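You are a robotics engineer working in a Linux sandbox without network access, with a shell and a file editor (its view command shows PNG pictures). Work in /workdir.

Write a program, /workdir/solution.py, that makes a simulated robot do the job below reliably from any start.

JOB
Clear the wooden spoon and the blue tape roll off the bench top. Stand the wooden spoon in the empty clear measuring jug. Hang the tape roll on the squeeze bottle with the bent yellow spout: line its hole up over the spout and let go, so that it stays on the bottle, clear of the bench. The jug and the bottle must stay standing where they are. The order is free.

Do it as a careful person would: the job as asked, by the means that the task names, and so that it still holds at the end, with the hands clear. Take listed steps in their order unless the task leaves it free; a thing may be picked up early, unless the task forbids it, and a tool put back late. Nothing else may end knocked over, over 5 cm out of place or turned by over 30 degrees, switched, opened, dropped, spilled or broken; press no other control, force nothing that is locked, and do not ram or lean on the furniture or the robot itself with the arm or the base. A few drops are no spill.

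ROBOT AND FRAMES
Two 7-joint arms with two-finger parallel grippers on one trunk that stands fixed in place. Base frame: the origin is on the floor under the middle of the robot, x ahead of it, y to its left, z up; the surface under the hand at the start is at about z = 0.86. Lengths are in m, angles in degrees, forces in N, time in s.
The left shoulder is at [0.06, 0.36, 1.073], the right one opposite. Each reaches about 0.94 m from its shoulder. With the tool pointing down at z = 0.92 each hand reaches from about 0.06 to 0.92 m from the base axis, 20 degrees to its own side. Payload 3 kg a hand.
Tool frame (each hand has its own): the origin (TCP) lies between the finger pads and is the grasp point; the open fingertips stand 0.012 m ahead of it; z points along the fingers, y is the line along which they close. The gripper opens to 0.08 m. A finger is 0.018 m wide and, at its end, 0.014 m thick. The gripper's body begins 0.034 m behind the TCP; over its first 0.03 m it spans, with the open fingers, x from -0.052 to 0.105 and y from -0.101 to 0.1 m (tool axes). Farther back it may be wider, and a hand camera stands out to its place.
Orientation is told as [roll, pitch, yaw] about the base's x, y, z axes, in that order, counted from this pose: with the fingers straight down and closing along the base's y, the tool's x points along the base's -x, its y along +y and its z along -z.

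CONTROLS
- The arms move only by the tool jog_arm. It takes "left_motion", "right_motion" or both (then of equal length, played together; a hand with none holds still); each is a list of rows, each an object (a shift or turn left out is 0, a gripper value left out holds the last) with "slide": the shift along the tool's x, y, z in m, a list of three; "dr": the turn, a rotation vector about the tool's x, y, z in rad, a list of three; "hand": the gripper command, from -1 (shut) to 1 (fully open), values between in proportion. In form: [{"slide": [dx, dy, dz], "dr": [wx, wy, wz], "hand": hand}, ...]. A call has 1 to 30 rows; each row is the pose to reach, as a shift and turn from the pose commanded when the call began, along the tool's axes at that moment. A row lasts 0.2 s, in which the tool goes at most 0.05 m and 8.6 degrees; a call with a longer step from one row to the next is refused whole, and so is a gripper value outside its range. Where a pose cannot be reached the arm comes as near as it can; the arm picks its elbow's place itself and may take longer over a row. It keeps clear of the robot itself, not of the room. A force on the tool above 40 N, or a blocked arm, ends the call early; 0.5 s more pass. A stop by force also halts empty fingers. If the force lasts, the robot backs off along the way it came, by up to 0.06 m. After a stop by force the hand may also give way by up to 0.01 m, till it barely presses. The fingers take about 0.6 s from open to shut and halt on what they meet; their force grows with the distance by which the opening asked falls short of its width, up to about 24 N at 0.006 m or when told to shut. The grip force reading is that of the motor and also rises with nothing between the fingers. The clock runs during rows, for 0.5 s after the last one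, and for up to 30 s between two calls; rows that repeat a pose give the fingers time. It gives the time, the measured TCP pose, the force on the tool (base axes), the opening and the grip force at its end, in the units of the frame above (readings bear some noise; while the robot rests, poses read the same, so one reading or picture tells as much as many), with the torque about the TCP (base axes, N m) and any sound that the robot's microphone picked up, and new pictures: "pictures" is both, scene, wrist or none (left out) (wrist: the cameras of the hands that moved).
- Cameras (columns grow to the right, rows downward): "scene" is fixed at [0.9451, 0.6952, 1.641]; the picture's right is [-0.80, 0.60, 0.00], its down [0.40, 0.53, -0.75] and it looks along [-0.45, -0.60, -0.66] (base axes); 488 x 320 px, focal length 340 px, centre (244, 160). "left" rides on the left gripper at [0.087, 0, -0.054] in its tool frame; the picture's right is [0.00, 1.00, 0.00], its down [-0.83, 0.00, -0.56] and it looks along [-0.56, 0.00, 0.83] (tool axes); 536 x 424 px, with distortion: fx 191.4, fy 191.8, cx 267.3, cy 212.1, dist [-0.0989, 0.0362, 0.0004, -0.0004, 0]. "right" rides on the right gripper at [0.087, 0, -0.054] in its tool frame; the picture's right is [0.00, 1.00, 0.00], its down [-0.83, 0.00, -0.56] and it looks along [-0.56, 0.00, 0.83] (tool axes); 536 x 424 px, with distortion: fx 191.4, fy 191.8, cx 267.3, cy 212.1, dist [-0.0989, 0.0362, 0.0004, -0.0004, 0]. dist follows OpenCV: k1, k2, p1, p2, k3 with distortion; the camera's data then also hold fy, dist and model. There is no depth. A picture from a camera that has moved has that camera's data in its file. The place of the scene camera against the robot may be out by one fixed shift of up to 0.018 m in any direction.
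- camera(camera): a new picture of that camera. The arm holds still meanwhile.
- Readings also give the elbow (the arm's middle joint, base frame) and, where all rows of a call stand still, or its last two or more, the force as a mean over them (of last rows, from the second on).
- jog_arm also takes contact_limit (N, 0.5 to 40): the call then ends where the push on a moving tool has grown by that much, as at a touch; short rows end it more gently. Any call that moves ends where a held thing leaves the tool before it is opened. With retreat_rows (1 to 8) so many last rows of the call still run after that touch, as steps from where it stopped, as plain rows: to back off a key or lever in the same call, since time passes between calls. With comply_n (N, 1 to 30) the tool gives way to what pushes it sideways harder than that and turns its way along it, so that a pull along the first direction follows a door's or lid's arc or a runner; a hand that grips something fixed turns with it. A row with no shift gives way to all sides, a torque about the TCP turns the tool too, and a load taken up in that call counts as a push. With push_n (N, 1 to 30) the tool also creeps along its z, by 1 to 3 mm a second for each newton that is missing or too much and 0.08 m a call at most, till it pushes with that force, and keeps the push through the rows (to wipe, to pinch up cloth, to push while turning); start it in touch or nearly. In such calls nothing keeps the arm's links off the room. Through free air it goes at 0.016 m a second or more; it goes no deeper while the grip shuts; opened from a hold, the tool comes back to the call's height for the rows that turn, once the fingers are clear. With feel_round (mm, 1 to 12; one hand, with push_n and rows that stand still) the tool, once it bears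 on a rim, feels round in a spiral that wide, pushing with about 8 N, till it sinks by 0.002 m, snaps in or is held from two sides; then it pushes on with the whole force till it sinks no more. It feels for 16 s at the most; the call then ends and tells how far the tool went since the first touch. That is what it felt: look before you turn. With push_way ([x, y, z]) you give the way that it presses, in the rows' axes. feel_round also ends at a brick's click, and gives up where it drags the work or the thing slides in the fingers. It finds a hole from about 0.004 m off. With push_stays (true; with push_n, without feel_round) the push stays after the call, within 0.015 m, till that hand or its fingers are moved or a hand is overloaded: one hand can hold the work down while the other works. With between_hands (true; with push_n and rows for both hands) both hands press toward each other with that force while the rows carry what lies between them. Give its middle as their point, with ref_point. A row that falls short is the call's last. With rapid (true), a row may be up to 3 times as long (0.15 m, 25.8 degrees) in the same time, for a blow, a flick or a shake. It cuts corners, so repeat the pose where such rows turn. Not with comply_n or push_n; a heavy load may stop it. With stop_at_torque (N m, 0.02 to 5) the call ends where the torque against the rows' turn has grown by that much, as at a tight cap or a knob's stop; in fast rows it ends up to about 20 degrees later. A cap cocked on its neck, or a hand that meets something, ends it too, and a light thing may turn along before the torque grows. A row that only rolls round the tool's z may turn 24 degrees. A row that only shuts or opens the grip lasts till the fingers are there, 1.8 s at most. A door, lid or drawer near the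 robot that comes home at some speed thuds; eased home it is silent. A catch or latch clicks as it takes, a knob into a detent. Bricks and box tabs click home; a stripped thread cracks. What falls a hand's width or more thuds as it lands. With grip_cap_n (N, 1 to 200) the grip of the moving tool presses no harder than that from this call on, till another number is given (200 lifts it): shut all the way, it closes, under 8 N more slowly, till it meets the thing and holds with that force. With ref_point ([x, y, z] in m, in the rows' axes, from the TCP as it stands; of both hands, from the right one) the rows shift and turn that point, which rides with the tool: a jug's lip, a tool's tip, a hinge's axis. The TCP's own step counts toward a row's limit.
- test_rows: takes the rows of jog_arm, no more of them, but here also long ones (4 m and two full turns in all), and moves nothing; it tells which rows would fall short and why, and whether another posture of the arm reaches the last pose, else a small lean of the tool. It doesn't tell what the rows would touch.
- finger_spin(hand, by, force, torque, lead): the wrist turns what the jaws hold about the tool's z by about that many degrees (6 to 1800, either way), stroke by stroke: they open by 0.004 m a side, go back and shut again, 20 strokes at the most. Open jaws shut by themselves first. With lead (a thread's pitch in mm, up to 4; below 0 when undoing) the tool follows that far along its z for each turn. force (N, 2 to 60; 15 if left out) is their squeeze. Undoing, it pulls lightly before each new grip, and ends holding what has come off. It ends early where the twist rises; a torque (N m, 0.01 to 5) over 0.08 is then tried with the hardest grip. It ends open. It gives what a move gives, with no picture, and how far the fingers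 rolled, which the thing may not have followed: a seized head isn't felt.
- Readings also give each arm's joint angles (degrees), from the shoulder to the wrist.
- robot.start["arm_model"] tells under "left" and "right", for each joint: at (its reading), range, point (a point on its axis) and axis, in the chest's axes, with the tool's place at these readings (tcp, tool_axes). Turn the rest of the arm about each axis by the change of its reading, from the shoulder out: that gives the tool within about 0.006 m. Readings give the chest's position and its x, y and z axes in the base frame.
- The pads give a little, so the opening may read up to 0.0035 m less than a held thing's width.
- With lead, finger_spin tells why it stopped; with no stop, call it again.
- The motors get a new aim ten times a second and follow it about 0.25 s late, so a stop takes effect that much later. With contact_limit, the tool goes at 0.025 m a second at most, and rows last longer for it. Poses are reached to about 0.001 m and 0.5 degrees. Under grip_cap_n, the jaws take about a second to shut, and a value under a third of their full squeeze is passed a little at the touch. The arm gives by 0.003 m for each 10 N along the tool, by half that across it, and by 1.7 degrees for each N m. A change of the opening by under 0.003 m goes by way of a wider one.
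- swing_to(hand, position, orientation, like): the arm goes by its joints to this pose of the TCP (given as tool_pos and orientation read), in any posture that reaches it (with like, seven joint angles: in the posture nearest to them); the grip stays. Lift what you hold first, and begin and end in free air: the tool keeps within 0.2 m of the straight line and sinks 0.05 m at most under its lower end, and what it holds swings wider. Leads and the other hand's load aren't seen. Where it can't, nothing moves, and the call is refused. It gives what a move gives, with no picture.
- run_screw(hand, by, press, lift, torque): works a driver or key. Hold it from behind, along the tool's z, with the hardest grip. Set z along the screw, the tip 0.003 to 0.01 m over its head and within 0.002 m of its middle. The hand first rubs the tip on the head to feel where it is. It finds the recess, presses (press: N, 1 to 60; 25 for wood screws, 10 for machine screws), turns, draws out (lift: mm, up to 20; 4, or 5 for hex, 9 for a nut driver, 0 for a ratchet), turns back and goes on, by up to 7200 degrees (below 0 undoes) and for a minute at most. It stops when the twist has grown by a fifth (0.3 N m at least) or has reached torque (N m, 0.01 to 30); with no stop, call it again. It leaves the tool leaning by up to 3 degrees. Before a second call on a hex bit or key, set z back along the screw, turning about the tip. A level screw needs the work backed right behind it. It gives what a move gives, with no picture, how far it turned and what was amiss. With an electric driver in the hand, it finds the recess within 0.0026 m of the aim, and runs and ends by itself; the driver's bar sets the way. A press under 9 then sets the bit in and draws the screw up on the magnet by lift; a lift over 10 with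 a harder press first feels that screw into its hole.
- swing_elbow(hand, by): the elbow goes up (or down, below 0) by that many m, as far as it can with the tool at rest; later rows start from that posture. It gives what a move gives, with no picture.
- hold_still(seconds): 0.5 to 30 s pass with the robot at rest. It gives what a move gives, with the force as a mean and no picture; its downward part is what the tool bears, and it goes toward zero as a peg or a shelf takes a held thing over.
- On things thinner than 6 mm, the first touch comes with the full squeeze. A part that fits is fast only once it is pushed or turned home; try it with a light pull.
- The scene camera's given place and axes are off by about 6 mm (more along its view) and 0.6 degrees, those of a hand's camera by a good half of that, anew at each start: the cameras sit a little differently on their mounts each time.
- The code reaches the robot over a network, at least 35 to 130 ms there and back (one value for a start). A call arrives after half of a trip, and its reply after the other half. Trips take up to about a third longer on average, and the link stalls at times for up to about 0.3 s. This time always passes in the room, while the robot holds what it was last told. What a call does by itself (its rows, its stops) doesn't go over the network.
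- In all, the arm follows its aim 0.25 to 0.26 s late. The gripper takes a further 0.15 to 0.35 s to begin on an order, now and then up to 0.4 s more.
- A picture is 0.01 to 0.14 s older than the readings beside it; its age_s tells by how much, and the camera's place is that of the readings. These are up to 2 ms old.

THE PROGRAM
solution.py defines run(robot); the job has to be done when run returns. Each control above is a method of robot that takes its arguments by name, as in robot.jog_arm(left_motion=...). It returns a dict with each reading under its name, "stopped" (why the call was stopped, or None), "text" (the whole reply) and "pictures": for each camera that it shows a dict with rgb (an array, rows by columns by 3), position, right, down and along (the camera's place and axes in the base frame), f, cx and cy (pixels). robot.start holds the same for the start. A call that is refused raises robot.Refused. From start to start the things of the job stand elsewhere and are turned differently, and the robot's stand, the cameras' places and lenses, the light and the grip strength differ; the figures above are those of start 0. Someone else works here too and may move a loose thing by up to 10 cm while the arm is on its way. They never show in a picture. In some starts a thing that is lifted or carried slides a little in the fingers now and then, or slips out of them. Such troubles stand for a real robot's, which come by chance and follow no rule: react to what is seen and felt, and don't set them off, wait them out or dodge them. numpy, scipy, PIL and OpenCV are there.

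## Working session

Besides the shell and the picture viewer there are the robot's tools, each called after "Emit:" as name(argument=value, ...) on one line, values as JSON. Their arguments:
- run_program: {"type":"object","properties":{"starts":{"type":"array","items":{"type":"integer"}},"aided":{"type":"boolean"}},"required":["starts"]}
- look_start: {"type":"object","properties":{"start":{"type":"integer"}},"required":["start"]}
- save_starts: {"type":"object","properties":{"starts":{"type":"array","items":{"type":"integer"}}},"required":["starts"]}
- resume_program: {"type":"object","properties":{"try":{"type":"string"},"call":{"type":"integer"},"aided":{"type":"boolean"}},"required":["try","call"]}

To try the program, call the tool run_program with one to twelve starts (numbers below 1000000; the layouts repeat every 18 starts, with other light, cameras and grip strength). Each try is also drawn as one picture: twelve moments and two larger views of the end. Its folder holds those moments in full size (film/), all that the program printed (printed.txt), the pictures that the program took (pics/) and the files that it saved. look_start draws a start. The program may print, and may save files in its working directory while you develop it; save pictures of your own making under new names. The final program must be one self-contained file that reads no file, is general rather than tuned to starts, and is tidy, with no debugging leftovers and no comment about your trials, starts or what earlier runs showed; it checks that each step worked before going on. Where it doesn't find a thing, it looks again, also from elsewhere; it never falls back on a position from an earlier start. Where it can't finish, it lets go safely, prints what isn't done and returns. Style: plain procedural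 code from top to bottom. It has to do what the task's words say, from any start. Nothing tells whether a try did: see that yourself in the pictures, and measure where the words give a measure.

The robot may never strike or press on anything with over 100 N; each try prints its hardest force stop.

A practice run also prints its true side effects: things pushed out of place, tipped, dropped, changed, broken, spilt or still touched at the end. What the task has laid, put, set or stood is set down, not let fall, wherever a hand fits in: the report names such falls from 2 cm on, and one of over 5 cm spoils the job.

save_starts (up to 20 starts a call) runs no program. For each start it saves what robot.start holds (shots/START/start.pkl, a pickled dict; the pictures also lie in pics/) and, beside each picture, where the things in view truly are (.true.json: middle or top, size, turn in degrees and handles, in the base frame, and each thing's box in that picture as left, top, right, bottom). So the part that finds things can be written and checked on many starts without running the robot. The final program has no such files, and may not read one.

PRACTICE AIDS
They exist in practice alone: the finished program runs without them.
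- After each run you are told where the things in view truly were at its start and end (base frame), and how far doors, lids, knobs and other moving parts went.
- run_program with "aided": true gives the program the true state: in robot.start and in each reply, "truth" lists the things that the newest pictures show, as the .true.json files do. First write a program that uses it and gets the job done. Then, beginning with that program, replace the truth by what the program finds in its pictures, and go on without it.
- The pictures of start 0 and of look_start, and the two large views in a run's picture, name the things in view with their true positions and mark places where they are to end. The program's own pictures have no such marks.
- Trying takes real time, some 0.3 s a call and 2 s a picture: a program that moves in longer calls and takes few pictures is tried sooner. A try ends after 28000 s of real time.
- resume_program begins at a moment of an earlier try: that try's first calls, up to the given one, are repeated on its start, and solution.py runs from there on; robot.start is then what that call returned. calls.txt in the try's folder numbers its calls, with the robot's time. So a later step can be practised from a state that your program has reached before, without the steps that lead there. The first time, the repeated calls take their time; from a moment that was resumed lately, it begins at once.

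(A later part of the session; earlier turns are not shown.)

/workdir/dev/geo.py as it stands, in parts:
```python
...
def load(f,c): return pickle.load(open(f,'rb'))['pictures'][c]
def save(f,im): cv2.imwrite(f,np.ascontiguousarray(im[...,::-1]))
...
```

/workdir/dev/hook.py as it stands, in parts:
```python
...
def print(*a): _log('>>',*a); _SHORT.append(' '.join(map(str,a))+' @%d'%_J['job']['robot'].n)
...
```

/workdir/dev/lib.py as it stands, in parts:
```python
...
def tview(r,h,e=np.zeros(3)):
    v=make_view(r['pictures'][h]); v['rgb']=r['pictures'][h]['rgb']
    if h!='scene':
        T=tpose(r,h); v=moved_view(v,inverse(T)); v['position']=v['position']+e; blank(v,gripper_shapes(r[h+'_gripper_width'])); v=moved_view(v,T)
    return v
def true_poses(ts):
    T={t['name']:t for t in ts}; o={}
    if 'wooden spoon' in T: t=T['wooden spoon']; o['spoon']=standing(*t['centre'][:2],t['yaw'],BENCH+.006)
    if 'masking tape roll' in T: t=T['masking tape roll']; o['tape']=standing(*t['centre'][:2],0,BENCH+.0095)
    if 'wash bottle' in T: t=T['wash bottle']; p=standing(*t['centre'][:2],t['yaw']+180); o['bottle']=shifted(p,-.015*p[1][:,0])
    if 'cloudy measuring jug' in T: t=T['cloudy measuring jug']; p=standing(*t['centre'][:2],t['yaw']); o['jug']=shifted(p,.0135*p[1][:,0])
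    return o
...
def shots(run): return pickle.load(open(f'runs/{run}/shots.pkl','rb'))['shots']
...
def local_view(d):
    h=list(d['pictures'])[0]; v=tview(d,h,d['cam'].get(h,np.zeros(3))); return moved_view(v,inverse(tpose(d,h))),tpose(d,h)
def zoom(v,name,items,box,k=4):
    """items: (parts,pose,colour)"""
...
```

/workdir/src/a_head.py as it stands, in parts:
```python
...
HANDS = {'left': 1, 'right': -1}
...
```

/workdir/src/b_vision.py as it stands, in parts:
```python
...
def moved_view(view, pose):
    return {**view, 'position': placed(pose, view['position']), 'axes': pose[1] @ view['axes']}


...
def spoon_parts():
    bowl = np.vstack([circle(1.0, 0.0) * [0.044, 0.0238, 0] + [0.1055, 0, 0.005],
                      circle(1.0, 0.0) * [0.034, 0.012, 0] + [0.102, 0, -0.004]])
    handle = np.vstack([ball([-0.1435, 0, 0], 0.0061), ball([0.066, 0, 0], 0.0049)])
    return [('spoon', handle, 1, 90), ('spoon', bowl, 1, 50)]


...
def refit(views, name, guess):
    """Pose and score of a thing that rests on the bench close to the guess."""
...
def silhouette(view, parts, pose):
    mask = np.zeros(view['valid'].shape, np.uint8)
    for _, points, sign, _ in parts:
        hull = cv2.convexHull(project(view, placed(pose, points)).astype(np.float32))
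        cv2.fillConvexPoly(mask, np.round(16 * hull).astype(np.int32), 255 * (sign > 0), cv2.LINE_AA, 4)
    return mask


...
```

```bash
cd /workdir && cat src/e_job.py
```

```text
# ---------------------------------------------------------------- planning the two moves

def grips(name):
    """Ways to hold a lying thing, as (cost, pose of the thing in the tool frame).

    The hand leans back about its closing axis, which keeps it more upright when the thing is
    tilted forward; its camera is behind (0) or in front (180).
    """
    if name == 'spoon':
        ways = [(near + level + camera / 75, [-back, 0, 0.008 + 0.00011 * abs(lean)], lean, camera)
                for near, back in ((0, 0.055), (1, 0.025), (1, 0.085), (3, 0.12), (3, -0.005), (3, -0.04))
                for level, lean in ((0, 8), (1, -6), (2, 20)) for camera in (0, 180)]
    else:
        ways = [(cost, [0, side * TAPE_WALL, 0.008], lean, camera) for side in (-1, 1) for cost, lean, camera in
                ((0, 20, 0), (0.5, 8, 0), (0, 20, 180), (0.5, 8, 180), (0.5, 32, 180), (2, 41, 180))]
    return [(cost, inverse((np.array(place), turn('y', -lean) @ turn('z', camera) @ TOOL_DOWN)))
            for cost, place, lean, camera in ways]


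def drawn_back(tool, distance):
    return shifted(tool, -distance * tool[1][:, 2])


def picking_paths(name, pose, grip):
    """Tool poses high over, just over and at a lying thing; the roll can be taken anywhere round."""
    yaws = range(0, 360, 15) if name == 'tape' else [0]
    tools = [compose(compose(pose, (np.zeros(3), turn('z', yaw))), inverse(grip)) for yaw in yaws]
    return [[shifted(tool, up * UP) for up in (0.09, 0.03, 0)] for tool in tools]


def placing_paths(job, name, grip):
    """Costs and tool poses of the ways to bring a thing home; the last pose is the hand's way off."""
    if name == 'spoon':
        tips = [[-0.02, 0, z] for z in (0.145, 0.085, 0.03, 0.002)]
        ways = [(1.0 * (np.cos(np.radians(toward)) > 0.8),
                 [compose(job['things']['jug'], spoon_in_jug(toward, 30, tip)) for tip in tips])
                for toward in range(0, 360, 15)]
    else:
        ways = [(cost + abs(spin) / 40, [compose(job['things']['bottle'], tape_on_bottle(*row, spin)) for row in rows])
                for cost, rows in THREADINGS for spin in (0, -20, 20, -40, 40)]
    paths = [[compose(pose, inverse(grip)) for pose in poses] for _, poses in ways]
    return [cost for cost, _ in ways], [path + [drawn_back(path[-1], 0.06)] for path in paths]


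def plan_placing(job, name, hand, grip, tried=()):
    costs, paths = placing_paths(job, name, grip)
    costs = [cost + tried.count(number) ** 2 / 2 for number, cost in enumerate(costs)]
    return best_path(job, hand, paths, costs, finger_balls(OPEN_TO_LEAVE[name]), [name])


def plan_picking(job, name):
    """The hand, grip, path number and first posture that serve best for both picking and placing.

    Where no grip serves for both, the thing is first moved to a place with more room.
    """
    picks = []
    for hand, (style, (cost, grip)) in itertools.product(HANDS, enumerate(grips(name))):
        paths = picking_paths(name, job['things'][name], grip)
        more, number, posture = best_path(job, hand, paths, np.zeros(len(paths)), np.zeros((0, 4)), [name])
        failures = job['failed'].count((name, hand, style))
        picks.append((cost + more + 1.5 * failures ** 2, hand, style, grip, number, posture))
    least, plan = np.inf, None
    for cost, hand, style, grip, number, posture in sorted(picks, key=lambda pick: pick[0]):
        if cost < least:
            cost += min(plan_placing(job, name, hand, grip)[0], REGRIP_COST)
        if cost < least:
            least, plan = cost, (hand, style, grip, number, posture)
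    if plan is None:
        raise Impasse(f'no hand can get at the {name}')
    return plan


# ---------------------------------------------------------------- the steps of the job

def is_home(job, name):
    return name in job['things'] and job['things'][name][0][2] > BENCH + 0.05


def locate(job, views, name, area):
    """Pose and score of a thing within an area; once lifted, it may also be at its goal."""
    things = job['things']
    fits = [{'spoon': find_spoon, 'tape': find_tape, 'bottle': find_bottle, 'jug': find_jug}[name](views, area)]
    if name == 'spoon' and name in job['lifted'] and 'jug' in things:
        fits.append(find_standing_spoon(views, things['jug']))
    if name == 'bottle' and 'tape' in job['lifted']:
        fits.append(refit(views, name, things[name]))
    if name == 'tape' and name in job['lifted'] and 'bottle' in things:
        fits.append(find_hanging_tape(views, things['bottle']))
    return max(fits, key=lambda fit: fit[1])


def look_out(job, hand, x, sides):
    """Views of the bench from places on the hand's own side; it ends parked."""
    spin, shots = turn('y', 15) @ TOOL_DOWN, []
    for y in sides:
        travel_near(job, hand, ([x, HANDS[hand] * y, LOOKOUT_HEIGHT] - spin @ CAMERA, spin))
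        shots.append(take_view(job, hand))
    park(job, hand)
    if hand not in job['camera_error']:
        job['camera_error'][hand] = camera_error([job['first_views'][hand], *shots])
    return [in_base_frame(corrected(job, view)) for view in shots]


def survey(job):
    """Look over the whole bench, and from further places if a thing is not seen."""
    for hand in HANDS:
        park(job, hand)
        set_opening(job, hand, 0.08)
    things, unseen, views = job['things'], ['jug', 'bottle', 'spoon', 'tape'], []
    for x, sides in LOOKOUTS:
        latest = [view for hand in HANDS for view in look_out(job, hand, x, sides)]
        views += latest
        for name in list(unseen):
            pose, score = locate(job, latest, name, WORK_AREA)
            if score > SURE[name]:
                things[name] = pose
                unseen.remove(name)
            elif name in HOMES:
                things.pop(name, None)
        if not unseen:
            break
    views += [in_base_frame(corrected(job, view)) for view in job['first_views'].values()]
    job['clutter'] = map_clutter(views, things)
    job['surveyed'] = True


def strayed(name, known, pose):
    """How far a thing lies from its known place; a spoon moved along its handle matters less."""
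    return np.linalg.norm(placed(inverse(known), pose[0]) * [0.3 if name == 'spoon' else 1, 1, 1])


def moved(job, name):
    """The setback of a thing that has left its place; an empty hand then surveys the bench anew."""
    job['surveyed'] = bool(job['held'])
    return Setback(f'the {name} has been moved')


def look_again(job, hand, name):
    """Find a thing anew from close by; where it has been moved, the plan no longer holds."""
    known = job['things'][name]
    views = [look(job, hand)]
    pose, score = refit(views, name, known)
    if score < CLEAR[name]:
        found, better = locate(job, views, name, around(known, 0.2))
        if better > 1.3 * score:
            pose, score = found, better
    if score < SURE[name]:
        job['surveyed'] = False
        raise Setback(f'the {name} is not where it was')
    job['things'][name] = pose
    if strayed(name, known, pose) > 0.02 or apart(known, pose)[1] > 12:
        raise moved(job, name)


def check_place(job, hand, name):
    """Make sure that a thing is still in its place, if enough of it shows past the hand."""
    known = job['things'][name]
    view = look(job, hand)
    if sample(view['valid'], project(view, thing_balls(name, known)[:, :3])).mean() > LEAST_SHOWN[name]:
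        pose, score = refit([view], name, known)
        # From so close only a part of the spoon shows, and another pose must fit clearly better to count.
        if name == 'spoon' and outline_score([view], spoon_parts(), known, 8) > 0.65 * score:
            pose = known
        if score < 0.7 * SURE[name] or strayed(name, known, pose) > 0.007:
            raise moved(job, name)


def close_on(job, hand, name, tool):
    """Go down round a lying thing and shut the fingers, with their tips just off the bench."""
    follow(job, hand, [tool], 0.003, contact_limit=4)
    if job['now']['stopped'] or tool_pose(job, hand)[0][2] < tool[0][2] - 0.0007:
        follow(job, hand, [shifted(tool_pose(job, hand), 0.001 * UP)], 0.003)
    set_opening(job, hand, 0)
    if job['now']['stopped'] or not LEAST_WIDTH[name] < opening(job, hand) < 2.6 * LEAST_WIDTH[name]:
        set_opening(job, hand, OPEN_TO_PICK[name])
        raise Setback(f'the fingers did not close on the {name}')


def pick_up(job, name):
    hand, style, grip, number, posture = plan_picking(job, name)
    take_turn(job, hand)
    job['trying'] = name, hand, style
    set_opening(job, hand, OPEN_TO_PICK[name])
    travel(job, hand, posture)
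    settle_elbow(job, hand, posture)
    look_again(job, hand, name)
    path = picking_paths(name, job['things'][name], grip)[number]
    follow(job, hand, [path[1]], 0.005, contact_limit=6)
    check_place(job, hand, name)
    close_on(job, hand, name, path[2])
    grip = shifted(grip, compose(inverse(tool_pose(job, hand)), path[2])[0] * [1, 0, 1])
    job['held'] = {'name': name, 'hand': hand, 'pose': grip, 'lay': job['things'].pop(name),
                   'path': path, 'posture': posture, 'way_out': [], 'tried': []}
    job['lifted'].add(name)
    follow(job, hand, [path[0]], 0.015)


def plan_laying(job):
    """Tool poses and first posture for laying the held thing down with the most room round it."""
    held = job['held']
    others = np.vstack([thing_balls(name, pose) for name, pose in job['things'].items()])
    # Between the places where the things stand there is sure to be bench.
    places = np.array([pose[0][:2] for pose in (held['lay'], *job['things'].values())])
    paths, costs = [], []
    for shift in np.vstack([np.zeros(3), circle(0.06, 0, 8), circle(0.12, 0, 12), circle(0.2, 0, 16)]):
        pose = shifted(held['lay'], shift)
        points = thing_balls(held['name'], pose)[:, :3]
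        room = np.minimum((cdist(points[:, :2], others[:, :2]) - others[:, 3]).min(1), clutter_room(job, points)[1])
        on_bench = (places.min(0) <= pose[0][:2]).all() and (pose[0][:2] <= places.max(0)).all()
        if not paths or on_bench and room.min() > 0.03:
            paths.append([shifted(tool, shift + 0.002 * UP) for tool in held['path']])
            costs.append(60 * np.mean(np.maximum(1 - room / 0.13, 0) ** 2) + 5 * np.linalg.norm(shift))
    _, number, posture = best_path(job, held['hand'], paths, costs, np.zeros((0, 4)), ())
    return (paths[0], held['posture']) if number is None else (paths[number], posture)


def put_aside(job):
    """Lay the held thing back on the bench, to take it anew or to give up safely."""
    name, hand = job['held']['name'], job['held']['hand']
    path, posture = plan_laying(job)
    travel(job, hand, posture)
    settle_elbow(job, hand, posture)
    follow(job, hand, path[1:], 0.004, slack=0.02, contact_limit=8)
    job.update(held=None, surveyed=False)
    set_opening(job, hand, OPEN_TO_PICK[name])
    follow(job, hand, path[:1], 0.015)


def way_home(job):
    """Path number and first posture for the held thing, as it now lies in the fingers."""
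    held = job['held']
    cost, number, posture = plan_placing(job, held['name'], held['hand'], held['pose'], held['tried'])
    if not np.isfinite(cost):
        job['surveyed'] = False
        raise Setback(f"the {held['name']} cannot be brought home in this grip")
    return number, posture


def bring_home(job):
    """Take the held thing home in stages, checking the grip and the goal before each."""
    held = job['held']
    name, hand = held['name'], held['hand']
    look(job, hand)
    travel(job, hand, viewing_posture(job, hand, way_home(job)[1], HOMES[name]))
    look_again(job, hand, HOMES[name])
    number, posture = way_home(job)
    planned = held['pose']
    held['tried'].append(number)
    travel(job, hand, posture)
    settle_elbow(job, hand, posture)
    for first, last, slack in STAGES[name]:
        check_place(job, hand, HOMES[name])
        path = placing_paths(job, name, held['pose'])[1][number]
        held['way_out'] = path[:first][::-1]
        far, angle = apart(planned, held['pose'])
        if far > 0.015 or angle > 10 or not within_reach(job, hand, path[first:]):
            raise Setback(f'the {name} has shifted in the fingers')
        follow(job, hand, path[first:last], 0.005, slack=slack, contact_limit=5)
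    job['things'][name] = compose(tool_pose(job, hand), held['pose'])
    job.update(held=None, trying=None, surveyed=False)
    set_opening(job, hand, OPEN_TO_LEAVE[name])
    follow(job, hand, path[-1:], 0.01)


def take_turn(job, hand):
    """Only one arm works at a time."""
    if job['hand'] != hand:
        park(job, job['hand'])
    job['hand'] = hand


def back_out(job):
    """After a setback, leave the tight place by the way that the hand came."""
    hand, held = job['hand'], job['held']
    try:
        if held:
            follow(job, hand, held['way_out'] or [tool_pose(job, hand)], 0.008)
            held['way_out'] = []
        elif tool_pose(job, hand)[0][2] < BENCH + 0.25:
            follow(job, hand, [shifted(tool_pose(job, hand), 0.06 * UP)], 0.005, slack=0.03, contact_limit=6)
    except (Setback, job['robot'].Refused) as setback:
        print('While backing out:', setback)


def attempt(job, name):
    """Do what is left to do for one thing; true once the pictures show it at home."""
    if job['held'] and not job['surveyed']:
        put_aside(job)
    if not job['surveyed']:
        survey(job)
    if is_home(job, name):
        return True
    if not job['held']:
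        for needed in (name, HOMES[name]):
            if needed not in job['things']:
                raise Impasse(f'the {needed} is nowhere to be seen')
        pick_up(job, name)
    bring_home(job)
    return False


def wind_up(job):
    """Leave nothing in the fingers, see how things stand and take both hands clear."""
    for _ in range(3):
        try:
            if job['held']:
                put_aside(job)
            if not job['surveyed']:
                survey(job)
            for hand in HANDS:
                park(job, hand)
            return
        except (Setback, job['robot'].Refused) as setback:
            print('Setback:', setback)
            back_out(job)


def move_thing(job, name):
    """Bring one thing home, trying again after setbacks."""
    for _ in range(ATTEMPTS):
        try:
            if attempt(job, name):
                break
        except (Setback, job['robot'].Refused) as setback:
            print('Setback:', setback)
            job['failed'].append(job['trying'])
            back_out(job)
        except Impasse as impasse:
            print('Impasse:', impasse)
            break
    wind_up(job)


def run(robot):
    job = {'robot': robot, 'now': robot.start, 'arms': {hand: arm_model(robot.start, hand) for hand in HANDS},
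           'camera_error': {}, 'things': {}, 'clutter': np.ones((2, 1, 1, 1)), 'surveyed': False, 'lifted': set(),
           'hand': 'left', 'held': None, 'trying': None, 'failed': []}
    job['first_views'] = {hand: wrist_view(job, hand, robot.start) for hand in HANDS}
    # The second round is for a thing that the other one was in the way of, or that has come off again.
    for name in 2 * list(HOMES):
        move_thing(job, name)
        if job['held']:
            print(f"The {job['held']['name']} could not be laid down.")
            break
    for name, home in HOMES.items():
        if job['surveyed'] and is_home(job, name):
            print(f'Done: the {name} is at the {home}.')
        else:
            print(f'Not done: the {name} is not seen at the {home}.')
```

```bash
cd /workdir && cat dev/hook.py dev/lib.py dev/ed.py dev/mk.sh; ls dev runs | head -150
```

```text
# ======== development wrapper
import pickle as _pk, time as _tm
_run=run; _ALL=[]; _LOG=[]; _SH=[]; _J={}
def _log(*a): _LOG.append(' '.join(str(x) for x in a))
class _Spy:
    def __init__(s,r): s.r=r; s.start=r.start; s.Refused=r.Refused; s.last=r.start; s.truth={}; s.n=0
    def jog_arm(s,**k):
        s.n+=1; s.last=s.r.jog_arm(**k)
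        if s.last['stopped']: _log('STOP',s.n,s.last['t'],s.last['stopped'])
        h=[x for x in k if x.endswith('_motion')][0][:-7]; r=s.last
        _ALL.append('%d t%.1f %s %d %s %s F%s w%s g%s %s'%(s.n,r['t'],h[0],len(k[h+'_motion']),r[h+'_tool_pos'],r[h+'_orientation'],r[h+'_wrist_force'],r[h+'_gripper_width'],r[h+'_grasp_force'],r['text'].count('sound') and [l for l in r['text'].splitlines() if 'sound' in l]))
        return s.last
    def __getattr__(s,n):
        def f(**k):
            s.n+=1; r=getattr(s.r,n)(**k)
            if n=='swing_to': _log('  swing',s.n,'%.1fs'%(r['t']-s.last['t']),np.round(np.array(r[k['hand']+'_joint angles'])-k['like']),np.round(1000*(np.array(r[k['hand']+'_tool_pos'])-k['position']),1)); s.last=r
            if n=='camera':
                d={a:b for a,b in s.last.items() if a!='pictures'}; d['pictures']=r['pictures']; d['truth']=r.get('truth'); d['n']=s.n
                j=_J['job']; d['held']=j['held'] and {a:b for a,b in j['held'].items() if a!='view'}; d['things']=dict(j['things']); d['cam']=dict(j['camera_error']); _SH.append(d)
                s.truth={t['name']:t for t in r.get('truth') or []}
            return r
        return f
_N={'spoon':'wooden spoon','tape':'masking tape roll','bottle':'wash bottle','jug':'cloudy measuring jug'}
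def _err(job,name,pose):
    t=job['robot'].truth.get(_N[name])
    if not t or pose is None: return ''
    c={'spoon':[0,0,.002],'tape':[0,0,0],'bottle':[.015,0,.1045],'jug':[-.0135,0,.0545]}[name]
    return 'err %s'%np.round(1000*(placed(pose,c)-t['centre'])).astype(int)
def _wrap(name,after):
    f=globals()[name]
    def g(*a,**k):
        r=f(*a,**k); after(r,*a,**k); return r
    globals()[name]=g
_r=lambda x,n=3:np.round(x,n)
_pt=globals()['tool_pose']
def tool_pose(job,hand): _J['job']=job; return _pt(job,hand)
_wrap('plan_picking',lambda r,job,name:_log('plan',name,r[0],'style',r[1],'path',r[3],_r(r[4],0),'t',job['now']['t']))
_wrap('locate',lambda r,job,v,name,area:_log('  locate',name,_r(r[0][0]),*_J.get('sc')))
for _f in ('find_spoon','find_tape','find_bottle','find_jug'): _wrap(_f,lambda r,*a:_J.__setitem__('sc',[round(r[1],2)]))
for _f in ('find_standing_spoon','find_hanging_tape'): _wrap(_f,lambda r,*a:_J['sc'].append(round(r[1],2)))
_wrap('fit_held',lambda r,v,name,last:_log('  held',name,'s%.2f'%r[1],_r(1000*r[0][0],1),'turn',_r(np.degrees(rotation_vector(r[0][1]@last[1].T)),1),'w',v['opening'],_err(_J['job'],name,compose(_pt(_J['job'],_J['job']['hand']),r[0]))))
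_wrap('refit',lambda r,v,name,g:len(v)==1 and _log('  refit',_J['job']['robot'].n,name,'s%.2f'%r[1],_r(1000*(r[0][0]-g[0])[:2],1),round(heading((g[1].T@r[0][1])[:,0]),1),_err(_J['job'],name,r[0])))
_wrap('way_home',lambda r,job:_log('place',r[0],_r(r[1],0)))
_SHORT=[]
def print(*a): _log('>>',*a); _SHORT.append(' '.join(map(str,a))+' @%d'%_J['job']['robot'].n)
def run(robot):
    import builtins
    spy=_Spy(robot)
    if robot.start['t']>0:
        spy.start=dict(robot.start)
        for h in HANDS:
            job={'robot':robot,'now':spy.start}; set_opening(job,h,.08)
            if _pt(job,h)[0][2]<1.1: follow({**job,'held':None},h,[shifted(_pt(job,h),.2*UP)],.02); set_opening(job,h,.08)
            spy.start={**spy.start,**job['now']}
        job={'robot':robot,'now':spy.start,'held':None}
        for h in HANDS: follow(job,h,[(np.array([.55,.225*HANDS[h],1.25]),TOOL_DOWN)],.04,slack=.05)
        spy.start={**spy.start,**job['now'],'pictures':{h:robot.camera(camera=h)['pictures'][h] for h in HANDS}}
    try: _run(spy)
    finally:
        _pk.dump({'start':dict(robot.start),'shots':_SH},open('shots.pkl','wb')); open('all.txt','w').write('\n'.join(_ALL)+'\n'); open('log.txt','w').write('\n'.join(_LOG)+'\n')
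        builtins.print('\n'.join(_SHORT))
import glob,pickle,sys,time
sys.path.insert(0,'/workdir/dev')
exec(''.join(open(f).read() for f in sorted(glob.glob('/workdir/src/[a-z]_*.py'))))
from geo import save,hcat,vcat
from tr import truth as truth0
np.set_printoptions(precision=3,suppress=True,linewidth=170)
def tpose(r,h): return np.array(r[h+'_tool_pos']),turn('xyz',r[h+'_orientation'])@TOOL_DOWN
def tview(r,h,e=np.zeros(3)):
    v=make_view(r['pictures'][h]); v['rgb']=r['pictures'][h]['rgb']
    if h!='scene':
        T=tpose(r,h); v=moved_view(v,inverse(T)); v['position']=v['position']+e; blank(v,gripper_shapes(r[h+'_gripper_width'])); v=moved_view(v,T)
    return v
def true_poses(ts):
    T={t['name']:t for t in ts}; o={}
    if 'wooden spoon' in T: t=T['wooden spoon']; o['spoon']=standing(*t['centre'][:2],t['yaw'],BENCH+.006)
    if 'masking tape roll' in T: t=T['masking tape roll']; o['tape']=standing(*t['centre'][:2],0,BENCH+.0095)
    if 'wash bottle' in T: t=T['wash bottle']; p=standing(*t['centre'][:2],t['yaw']+180); o['bottle']=shifted(p,-.015*p[1][:,0])
    if 'cloudy measuring jug' in T: t=T['cloudy measuring jug']; p=standing(*t['centre'][:2],t['yaw']); o['jug']=shifted(p,.0135*p[1][:,0])
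    return o
def err(p,t): return '%5.1f %5.1f %6.1f'%(*(1000*(p[0]-t[0])[:2]),heading((t[1].T@p[1])[:,0]))
def draw(v,parts,pose,im=None,col=(255,0,0)):
    im=np.ascontiguousarray(v['rgb']).copy() if im is None else im
    for n,P,s,k in parts:
        h=cv2.convexHull(project(v,placed(pose,P)).astype(np.float32)); cv2.polylines(im,[np.round(h*16).astype(np.int32)],True,col,1,cv2.LINE_AA,4)
    return im
def layout_job(i):
    s=pickle.load(open(f'shots/{i}/start.pkl','rb')); ts=list(truth0(i).values())
    f=glob.glob(f'runs/011_start{i+18}/survey.pkl')
    if f:
        D=pickle.load(open(f[0],'rb')); V=[tview(d,list(d['pictures'])[0]) for d in D[1:]]; ts=sum([d['truth'] for d in D],[])
    else: V=[tview(s,h) for h in('left','right','scene')]
    job={'now':dict(s),'arms':{h:arm_model(s,h) for h in HANDS},'things':true_poses(ts),'held':None,'failed':[]}
    job['clutter']=map_clutter(V+[tview(s,h) for h in HANDS],job['things'])
    for h in HANDS:
        arm=job['arms'][h]; p=(PARKED*[1,HANDS[h],1],TOOL_DOWN)
        q,m=solve_arm(arm,first_guesses(arm,p[0][None])[1:2],stacked([p]),40); job['now'][h+'_joint angles']=q[0]
    return job
def shots(run): return pickle.load(open(f'runs/{run}/shots.pkl','rb'))['shots']
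def shot(run,n): return [d for d in shots(run) if d['n']>=n][0]
def local_view(d):
    h=list(d['pictures'])[0]; v=tview(d,h,d['cam'].get(h,np.zeros(3))); return moved_view(v,inverse(tpose(d,h))),tpose(d,h)
def zoom(v,name,items,box,k=4):
    """items: (parts,pose,colour)"""
    src=v['rgb'] if name=='rgb' else np.repeat((255*v[name]).astype(np.uint8)[...,None],3,-1)
    src=(src*(0.6+0.4*v['valid'][...,None])).astype(np.uint8)
    im=cv2.resize(np.ascontiguousarray(src[box[2]:box[3],box[0]:box[1]]),None,fx=k,fy=k,interpolation=cv2.INTER_CUBIC)
    for parts,pose,col in items:
        for n,P,s,_ in parts:
            h=cv2.convexHull(((project(v,placed(pose,P))-[box[0],box[2]]+.5)*k-.5).astype(np.float32)); cv2.polylines(im,[np.round(h*16).astype(np.int32)],True,col,1,cv2.LINE_AA,4)
    return im
NAMES={'spoon':'wooden spoon','tape':'masking tape roll','bottle':'wash bottle','jug':'cloudy measuring jug'}
def true_of(d,name): return {t['name']:t for t in d['truth'] or []}.get(NAMES[name])
def sub(f,*pairs):
    s=open(f).read()
    for a,b in pairs:
        assert a in s,(f,a)
        s=s.replace(a,b)
    open(f,'w').write(s)
def swap(f,start,end,text):
    s=open(f).read(); a=s.index(start); b=s.index(end,a) if end else len(s)
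    open(f,'w').write(s[:a]+text+s[b:])
#!/bin/bash
cd /workdir
cat src/[a-z]_*.py > solution.py
[ "$1" = final ] || cat dev/hook.py >> solution.py
python3 -c "import ast;ast.parse(open('solution.py').read())" && wc -l solution.py
dev:
a.png
base.py
col.py
ed.py
exp1.py
exp2.py
exp3.py
exp4.py
geo.py
hook.py
lib.py
m_left0.png
m_left1.png
m_right0.png
m_right1.png
m_scene0.png
m_scene1.png
mk.sh
mont.py
plan.py
plan2.py
plan3.py
plan4.py
t1.py
t10.py
t11.py
t12.py
t13.py
t14.py
t15.py
t16.py
t17.py
t18.py
t19.py
t2.py
t20.py
t21.py
t22.py
t23.py
t24.py
t25.py
t26.py
t27.py
t28.py
t29.py
t3.py
t30.py
t31.py
t32.py
t4.py
t5.py
t6.py
t7.py
t8.py
t9.py
tr.py

runs:
003_start0
004_start0
005_start4
006_start0
006_start12
006_start17
006_start4
007_start0
008_start0
009_start0
010_start0
010_start3
011_start19
011_start20
011_start22
011_start23
011_start25
011_start26
011_start28
011_start31
011_start33
011_start34
012_start5
013_start3
014_start0
014_start3
014_start4
015_start1
015_start2
015_start5
015_start6
015_start7
015_start8
016_start1
016_start13
016_start16
016_start7
016_start8
016_start9
017_start10
017_start11
017_start13
017_start15
017_start16
017_start7
018_start12
018_start14
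018_start16
018_start17
018_start37
018_start41
018_start43
018_start45
019_start51
019_start55
020_start108
020_start110
020_start111
020_start112
020_start113
020_start114
020_start116
020_start117
020_start118
020_start120
020_start121
020_start125
021_start120
021_start125
021_start127
021_start133
021_start141
021_start142
022_start127
022_start200
022_start201
022_start202
022_start203
022_start204
023_start205
023_start206
023_start207
023_start208
023_start209
023_start210
023_start211
023_start212
023_start213
023_start214
023_start215
023_start216
```

```bash
cd /workdir && for f in t10 t26 t29 t32 t23 t7 t21 tr; do echo "--- $f"; cat dev/$f.py; done; ls runs | tail -n +89 | tr '\n' ' '; ls runs/*/shots.pkl | wc -l
```

```text
--- t10
from lib import *
def job_of(run,n):
    D=pickle.load(open(f'runs/{run}/shots.pkl','rb')); d=[x for x in D['shots'] if x['n']>=n][0]
    job={'now':d,'arms':{h:arm_model(D['start'],h) for h in HANDS},'things':dict(d['things']),'held':d['held'],'failed':[],'camera_error':d['cam']}
    V=[tview(x,list(x['pictures'])[0],d['cam'][list(x['pictures'])[0]]) for x in D['shots'][:4]]
    job['clutter']=map_clutter(V+[tview(D['start'],h,d['cam'][h]) for h in HANDS],true_poses(sum([x['truth'] for x in D['shots'][:4]],[])))
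    return job,d,V
def ring_gap(pose,pts):
    L=placed(inverse(pose),pts[:,:3]); r=np.hypot(L[:,0],L[:,1])
    a=np.maximum(TAPE_CORE-r,r-TAPE_OUTER); b=np.abs(L[:,2])-TAPE_HALF
    g=np.hypot(np.maximum(a,0),np.maximum(b,0))+np.minimum(np.maximum(a,b),0)-pts[:,3]
    return g.min(),pts[g.argmin()]
def bottle_pts():
    sp=np.array([np.interp(np.arange(0,7.01,.1),range(len(SPOUT)),c) for c in SPOUT.T]).T
    return np.vstack([balls(np.insert(sp[:,:2],1,0,axis=1),sp[:,2])]+[balls(circle(r,z,60),0) for r,z in [(0.0212,z) for z in np.arange(.143,.1661,.002)]+[(0.037,0.103),(0.0345,0.116),(0.029,0.129)]])
if __name__=='__main__':
    B=bottle_pts()
    for c,rows in THREADINGS:
        R=np.array(rows,float); out=[]
        for a,b in zip(R,R[1:]):
            g=min((ring_gap(tape_on_bottle(*(a+(b-a)*t)),B) for t in np.linspace(0,1,8)),key=lambda x:x[0]); out.append('%.1f@%d'%(1000*g[0],1000*g[1][0]))
        print(c,out)
    for run,n in (('015_start7',56),('015_start7',85),('015_start6',56),('015_start6',83),('015_start6',112),('015_start1',100)):
        job,d,V=job_of(run,n); H=job['held']; h=H['hand']; arm=job['arms'][h]
        style=min(range(12),key=lambda s:apart(grips('tape')[s][1],H['pose'])[1]+1000*apart(grips('tape')[s][1],H['pose'])[0])
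        print(run,n,'style',style)
        for g in (grips('tape')[style][1],H['pose']):
            costs,paths=placing_paths(job,'tape',g); o=[]
            for p in paths:
                q=first_guesses(arm,p[0][0][None]); M=[];Q=[]
                for k,T in enumerate(p):
                    q,m=solve_arm(arm,q,stacked([T]*3),40); M.append(m); Q.append(q)
                b=np.max(M,0).argmin(); Q=np.array(Q)[:,b]
                c,gap=crowding(job,h,Q,np.zeros((0,4)),['tape'])
                o.append('miss %4.1f@%d gap %4.1f@%d c%.1f'%(1000*np.max(M,0)[b],np.array(M)[:,b].argmax(),1000*gap.min(),gap.argmin(),c.max()))
            print('   ',' | '.join(o))
--- t26
exec(open('dev/lib.py').read())
R=[]
for r in sorted(glob.glob('runs/01[5-9]_*')+glob.glob('runs/02*_*')):
    try: S=shots(r[5:])
    except: continue
    for d in S:
        h=list(d['pictures'])[0]
        if d['held'] or 'spoon' not in d['things'] or d[h+'_tool_pos'][2]>.925 or d['things']['spoon'][0][2]>.9: continue
        k=d['things']['spoon']
        if abs(placed(inverse(k),np.array(d[h+'_tool_pos']))[1])>.01: continue
        v,T=local_view(d); v=moved_view(v,T)
        p,s=refit([v],'spoon',k); c=compose(inverse(k),p); t=true_of(d,'spoon')
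        s0=[outline_score([v],spoon_parts(),k,x) for x in (8,2.5)]
        e=placed(inverse(k),t['centre'])[:2] if t else np.full(2,np.nan)
        R.append([s,*s0,*(1000*c[0][:2]),heading(c[1][:,0]),*(1000*e)]); 
        if s<.4 or abs(c[0][0])>.008 or abs(c[0][1])>.002 or abs(R[-1][5])>1: print(r[5:],d['n'],np.round(R[-1],2))
print(len(R)); print(np.percentile(np.abs(R),[10,50,80],axis=0))
--- t29
exec(open('dev/lib.py').read())
run=sys.argv[1]; ims=[]
for n in map(int,sys.argv[2:]):
    d=shot(run,n); v,T=local_view(d); v=moved_view(v,T)
    ims.append(np.vstack([zoom(v,'rgb',[],(0,536,0,424),1),zoom(v,'spoon',[],(0,536,0,424),1)]))
save('pics/t23.png',np.hstack(ims)) 
--- t32
exec(open('dev/lib.py').read())
D=pickle.load(open('runs/035_start1013/shots.pkl','rb')); s=pickle.load(open('shots/1013/start.pkl','rb'))
for n in (19,21,28,30):
    d=[x for x in D['shots'] if x['n']==n][0]; arm=arm_model(s,'right'); q=np.array(d['right_joint angles'])[None]
    for dz in (0,-.005,-.03):
        T=shifted(tpose(d,'right'),dz*UP); qq=solve_arm(arm,q,stacked([T]),20)[0]
        c,r=arm_balls(arm,qq,finger_balls(.04)); o=[]
        for k,p in d['things'].items():
            if k=='spoon': continue
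            B=thing_balls(k,p); G=cdist(c[0],B[:,:3])-B[:,3]-r[:,None]; i,j=np.unravel_index(G.argmin(),G.shape); o.append('%s %.3f ball %d %s / %s'%(k,G.min(),i,c[0][i].round(2),B[j,:3].round(2)))
        print(n,dz,qq[0].round(0),o[:2])
    print(np.round(arm_frames(arm,q)[2][0][0]-tpose(d,'right')[0],4))
--- t23
exec(open('dev/lib.py').read())
run=sys.argv[1]; ims=[]
for n in map(int,sys.argv[2:]):
    d=shot(run,n); v,T=local_view(d); v=moved_view(v,T)
    items=[]
    if 'spoon' in d['things']: items.append((spoon_parts(),d['things']['spoon'],(0,255,0)))
    ims.append(np.vstack([zoom(v,'rgb',items,(0,536,0,424),1),zoom(v,'spoon',items,(0,536,0,424),1)]))
    print(d['n'],true_of(d,'spoon'))
save('pics/t23.png',np.hstack(ims)) 
--- t7
from lib import *
def one(i):
    job=layout_job(i)
    for n in('spoon','tape'):
        t0=time.time()
        try:
            hand,style,grip,num,q=plan_picking(job,n)
        except (Impasse,KeyError) as e: print(i,e,flush=True); continue
        t=time.time()-t0
        paths=picking_paths(n,job['things'][n],grip); c1=best_path(job,hand,paths,np.zeros(len(paths)),np.zeros((0,4)),[n])[0]
        c2,k,q2=plan_placing(job,n,hand,grip)
        print(i,n,hand,style,'pick %.1f'%c1,num,q.round(),'place %.1f'%c2,k,q2.round(),'%.1fs'%t,flush=True)
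import multiprocessing as mp
mp.Pool(2).map(one,range(18),1)
--- t21
from lib import *
def one(i):
    job=layout_job(i); base=dict(job['things']); rng=np.random.default_rng(i); out=[]
    for moved,n,cnt in(('spoon','spoon',14),('tape','tape',8),('bottle','tape',6),('jug','spoon',4)):
      k=0
      while k<cnt:
        a=rng.uniform(0,2*np.pi); r=rng.uniform(.04,.1); p=(base[moved][0]+r*np.array([np.cos(a),np.sin(a),0]),turn('z',rng.uniform(-10,10))@base[moved][1])
        B=thing_balls(moved,p); O=np.vstack([thing_balls(m,q) for m,q in base.items() if m!=moved])
        low=B.copy(); low[:,2]=BENCH+.01
        if (cdist(B[:,:2],O[:,:2])-O[:,3]-B[:,3:]).min()<0.008 or (clutter_room(job,low[:,:3])[1]-B[:,3]).min()<0.0 or p[0][0]<0.5: continue
        k+=1; job['things']={**base,moved:p}
        try: hand,style,grip,num,q=plan_picking(job,n)
        except Impasse: out.append((i,moved,'NOPICK',p[0][:2].round(3),round(heading(p[1][:,0])))); continue
        paths=picking_paths(n,job['things'][n],grip); c1=best_path(job,hand,paths,np.zeros(len(paths)),np.zeros((0,4)),[n])[0]
        c2=plan_placing(job,n,hand,grip)[0]
        out.append((i,moved,'ok' if c1<9 and c2<9 else 'pick %.1f place %.1f style %d %s'%(c1,c2,style,hand),p[0][:2].round(3),round(heading(p[1][:,0]))))
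    return out
import multiprocessing as mp
R=sum(mp.Pool(2).map(one,range(18),1),[])
for m in('spoon','tape','bottle','jug'):
    print(m,sum(r[1]==m for r in R),'ok',sum(r[1]==m and r[2]=='ok' for r in R))
for r in R:
    if r[2]!='ok': print(*r)
--- tr
import pickle,json,sys
def truth(i):
    T={}
    for c in ['scene','left','right']:
        for t in json.load(open(f'shots/{i}/pics/000_{c}.true.json'))['things']:
            T[t['name']]=t
    return T
if __name__=='__main__':
  for i in range(18):
    s=pickle.load(open(f'shots/{i}/start.pkl','rb'))
    print(i,s['left_tool_pos'],s['right_tool_pos'],s['chest position'],s['pictures']['scene']['position'])
    for n,t in truth(i).items():
        if 'clamp' in n or n=='cloudy jug': continue
        print('   ',n[:14],t.get('centre',t.get('top')),t.get('size'),t.get('yaw'),t.get('foot_top_z'),t.get('handles',''))
023_start214 023_start215 023_start216 024_start1009 024_start1010 024_start1011 024_start1012 024_start1013 024_start1014 024_start1015 024_start1016 024_start1017 024_start1018 024_start1019 024_start1020 025_start1013 025_start1017 025_start1019 033_start1013 035_start1013 64
```

```bash
cd /workdir && cp -r src src_bak_d && ls runs/025_start1017 runs/025_start1019 runs/035_start1013 runs/025_start1013 && cat runs/025_start1017/log.txt | head -60 && cat > dev/t33.py <<'E'
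exec(open('dev/lib.py').read())
S=shots('025_start1017')
print([(d['n'],list(d['pictures'])[0]) for d in S])
ims=[]
for d in S[:4]:
    v,T=local_view(d); v=moved_view(v,T)
    ims.append(np.vstack([zoom(v,'rgb',[],(0,536,0,424),1),zoom(v,'spoon',[],(0,536,0,424),1)]))
save('pics/t23.png',np.hstack(ims))
E
OMP_NUM_THREADS=1 python3 dev/t33.py
```

```text
runs/025_start1013:
all.txt
calls.txt
film.png
log.txt
printed.txt
shots.pkl
solution.py

runs/025_start1017:
all.txt
calls.txt
film.png
log.txt
printed.txt
solution.py

runs/025_start1019:
all.txt
calls.txt
film.png
log.txt
printed.txt
shots.pkl
solution.py

runs/035_start1013:
all.txt
calls.txt
film.png
log.txt
printed.txt
shots.pkl
solution.py
  locate jug [ 0.535 -0.403  0.86 ] 0.34
  locate bottle [0.639 0.163 0.86 ] 0.43
  locate spoon [ 0.745 -0.676  0.866] 0.35
  locate tape [0.654 0.318 0.869] 0.75
plan spoon right style 8 path 0 [-25.  44.   1.  68.   5.  70.  63.] t 30.3
  refit 19 spoon s0.25 [2.5 3.3] -0.4 err [  95 -532    0]
  refit 19 spoon s0.25 [ 7.4 -3.4] 2.4 err [  95 -531    0]
  refit 19 spoon s0.17 [-2.7  2.2] 2.2 err [ 259 -529    0]
  locate spoon [ 0.748 -0.672  0.866] 0.25
STOP 20 52.3 stopped in row 7 (right hand): the force on the tool changed by as much as was asked; the commanded pose now lies on the row's line, as far along as the tool got
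>> Setback: the right hand ended 0.041 m and 1 degrees short of its aim
plan spoon right style 8 path 0 [-25.  44.   1.  68.   5.  71.  64.] t 56.1
  refit 27 spoon s0.27 [-2.9 -0.7] -0.3 err [  92 -532    0]
  refit 27 spoon s0.27 [8.2 6.2] 2.2 err [  92 -528    0]
  refit 27 spoon s0.22 [-3.6  2.8] 1.2 err [ 188 -660    0]
  locate spoon [ 0.745 -0.669  0.866] 0.27
STOP 28 73.9 stopped in row 7 (right hand): the force on the tool changed by as much as was asked; the commanded pose now lies on the row's line, as far along as the tool got
>> Setback: the right hand ended 0.043 m and 0 degrees short of its aim
plan spoon right style 6 path 0 [-19.  39.  -3.  77.  -7.  61.  72.] t 77.7
  refit 35 spoon s0.25 [ -0.1 -16.9] 0.3 err [  92 -549    0]
  refit 35 spoon s0.26 [  4.8 -14. ] 2.3 err [  92 -554    0]
  refit 35 spoon s0.11 [-3.9  6.9] -2.4 err [ 272 -591    0]
  locate spoon [ 0.745 -0.695  0.866] 0.26
STOP 36 96.2 stopped in row 13 (right hand): the force on the tool changed by as much as was asked; the commanded pose now lies on the row's line, as far along as the tool got
>> Setback: the right hand ended 0.019 m and 0 degrees short of its aim
plan spoon right style 2 path 0 [-24.  42.   1.  71.   5.  69.  65.] t 100.0
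  refit 41 spoon s0.25 [0.4 8.5] -0.2 err [  92 -541    0]
  refit 41 spoon s0.26 [8.3 8.1] 2.0 err [  92 -528    0]
  refit 41 spoon s0.12 [-16.1   5.2] -3.9 err [ 263 -531    0]
  locate spoon [ 0.745 -0.669  0.866] 0.26
STOP 42 113.5 stopped in row 11 (right hand): the force on the tool changed by as much as was asked; the commanded pose now lies on the row's line, as far along as the tool got
>> Setback: the right hand ended 0.026 m and 0 degrees short of its aim
plan spoon right style 8 path 0 [-25.  45.   1.  67.   5.  71.  63.] t 117.1
  swing 49 1.1s [-1. -0.  1.  0. -0. -0.  0.] [-0.4 -0.3 -0.4]
  refit 50 spoon s0.28 [-0.2 -0.3] 0.2 err [  92 -541    0]
  refit 50 spoon s0.26 [7.7 7.2] 2.3 err [  92 -530    0]
  refit 50 spoon s0.37 [4.7 6.2] 1.8 err [  92 -465    0]
  locate spoon [ 0.745 -0.606  0.866] 0.37
>> Setback: the spoon has been moved
  locate jug [ 0.536 -0.403  0.86 ] 0.33
  locate bottle [0.64  0.163 0.86 ] 0.45
  locate spoon [ 0.656 -0.141  0.866] 0.37
  locate tape [0.655 0.318 0.869] 0.76
plan spoon right style 0 path 0 [ 48.  28. -25.  98.   5.  60. 110.] t 165.3
  swing 67 1.4s [-1. -0.  1. -0. -1.  0.  0.] [0.2 0.5 0.2]
  refit 68 spoon s0.22 [ 1.4 -6.4] -0.3 err [ 4 -7  0]
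  refit 68 spoon s0.16 [ 0.4 -3.4] -0.9 err [ 1 24  0]
  refit 68 spoon s0.22 [ 0.5 -1.5] -0.1 err [ 4 -7  0]
  locate spoon [ 0.657 -0.148  0.866] 0.22
>> Setback: the spoon is not where it was
  locate jug [ 0.536 -0.403  0.86 ] 0.34
  locate bottle [0.639 0.164 0.86 ] 0.44
  locate spoon [ 0.655 -0.144  0.866] 0.35
  locate tape [0.655 0.319 0.869] 0.74
plan spoon right style 1 path 0 [ 25.  26.   1.  98.  -9.  60. -61.] t 211.6
  refit 85 spoon s0.14 [ 22.6 -60.1] 6.7 err [ 25 -63   0]
  refit 85 spoon s0.17 [ -4.3 -12.9] 1.9 err [-25  36   0]
  refit 85 spoon s0.11 [-3.7  1.4] 3.0 err [-27  98   0]
  locate spoon [ 0.628 -0.105  0.866] 0.17
>> Setback: the spoon is not where it wasTraceback (most recent call last):
  File "/workdir/dev/t33.py", line 2, in <module>
    S=shots('025_start1017')
  File "<string>", line 38, in shots
FileNotFoundError: [Errno 2] No such file or directory: 'runs/025_start1017/shots.pkl'
```

View /workdir/pics/t23.png

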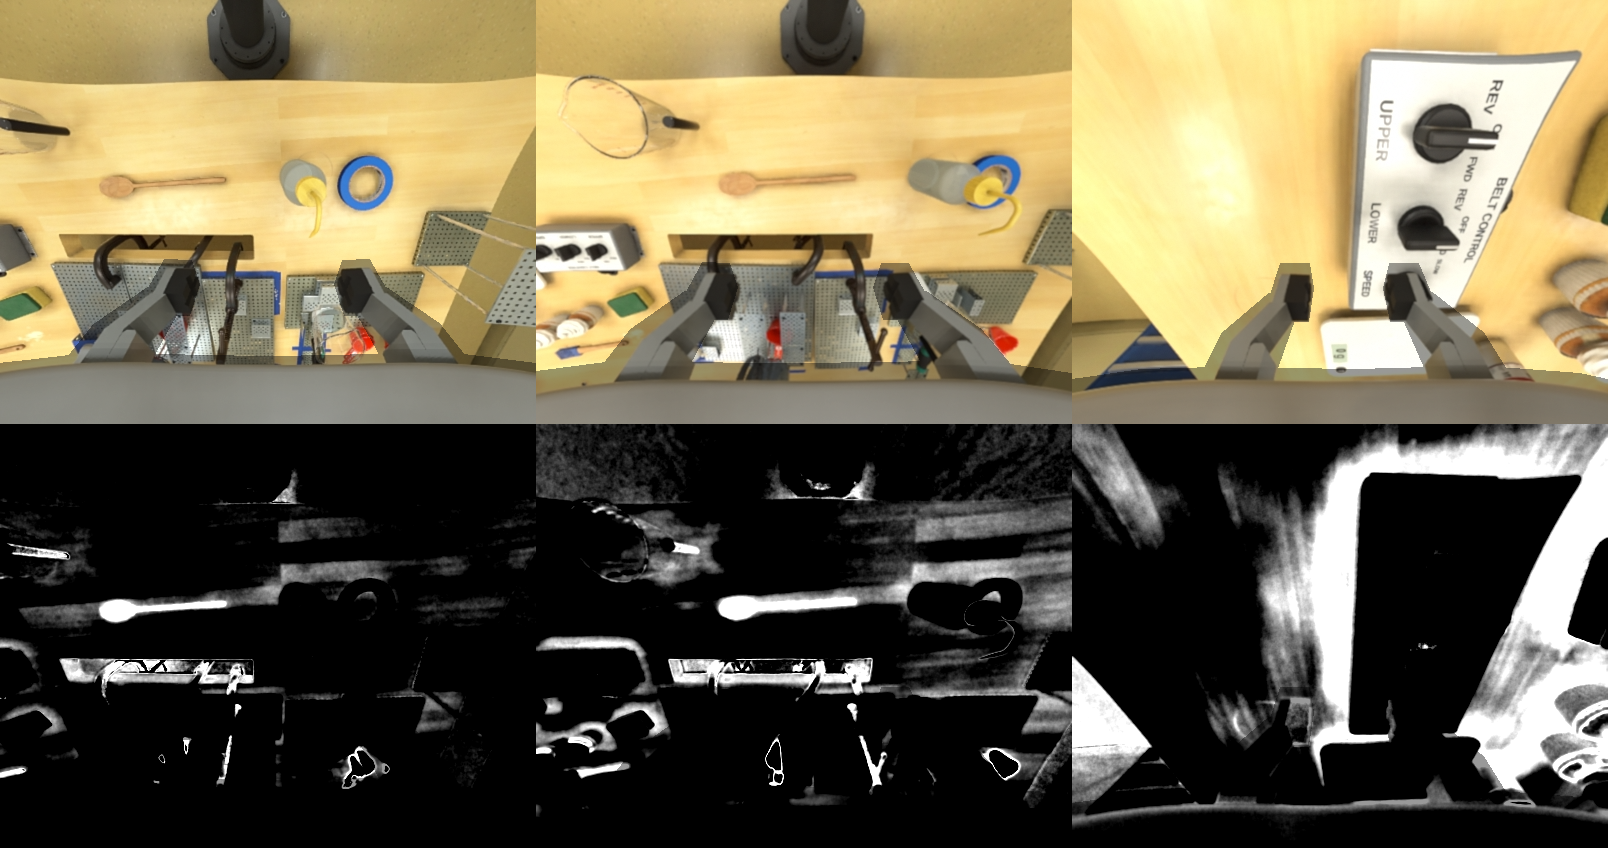

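```bash
cd /workdir && cat > dev/t33.py <<'E'
exec(open('dev/lib.py').read())
def scatter(sets,box,W=420):
    im=np.full((W,W,3),255,np.uint8)
    for x in np.arange(np.ceil(box[0]/box[4])*box[4],box[1],box[4]): cv2.line(im,(int((x-box[0])/(box[1]-box[0])*W),0),(int((x-box[0])/(box[1]-box[0])*W),W),(120,120,120) if abs(x)<1e-6 else (225,225,225))
    for y in np.arange(np.ceil(box[2]/box[5])*box[5],box[3],box[5]): cv2.line(im,(0,int(W-(y-box[2])/(box[3]-box[2])*W)),(W,int(W-(y-box[2])/(box[3]-box[2])*W)),(120,120,120) if abs(y)<1e-6 else (225,225,225))
    for (x,y),c in sets:
        u=((x-box[0])/(box[1]-box[0])*W).astype(int); v=(W-(y-box[2])/(box[3]-box[2])*W).astype(int); k=(u>=0)&(u<W)&(v>=0)&(v<W); im[v[k],u[k]]=c
    return im
rows=[]
for i in (1017,16,0,2054):
    s=pickle.load(open(f'shots/{i}/start.pkl','rb')); P=true_poses(list(truth0(i).values()))
    best=None
    for h in HANDS:
        v=tview(s,h); p,sc=refit([v],'spoon',P['spoon']); m=silhouette(v,spoon_parts(),p)>250
        if best is None or m.sum()>best[0]: best=(m.sum(),v,m,p)
    _,v,m,p=best
    rgb=cv2.GaussianBlur(v['rgb'].astype(np.float32),(0,0),.6); log=np.log(rgb+6)
    red,blue,light=log[...,0]-log[...,1],log[...,2]-log[...,1],log[...,1]
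    m8=m.astype(np.uint8); inner=cv2.erode(m8,np.ones((2,2)))>0; sh=(cv2.dilate(m8,np.ones((11,11)))>0)&~(cv2.dilate(m8,np.ones((5,5)))>0)
    wood=(red>-.02)&(red<.3)&(blue<-.2)&(blue>-.65)&(v['valid']>0)&~(cv2.dilate(m8,np.ones((11,11)))>0)
    wood[:100]=0
    S=[(wood,(0,160,0)),(sh,(0,0,255)),(inner,(255,0,0))]
    rows.append(np.vstack([scatter([((blue[k],red[k]),c) for k,c in S],(-.8,0,-.05,.45,.1,.1)),scatter([((light[k],red[k]),c) for k,c in S],(4.4,5.65,-.05,.45,.2,.1))]))
save('pics/t33.png',np.hstack(rows))
E
OMP_NUM_THREADS=1 python3 dev/t33.py
```

```text
(no output)
```

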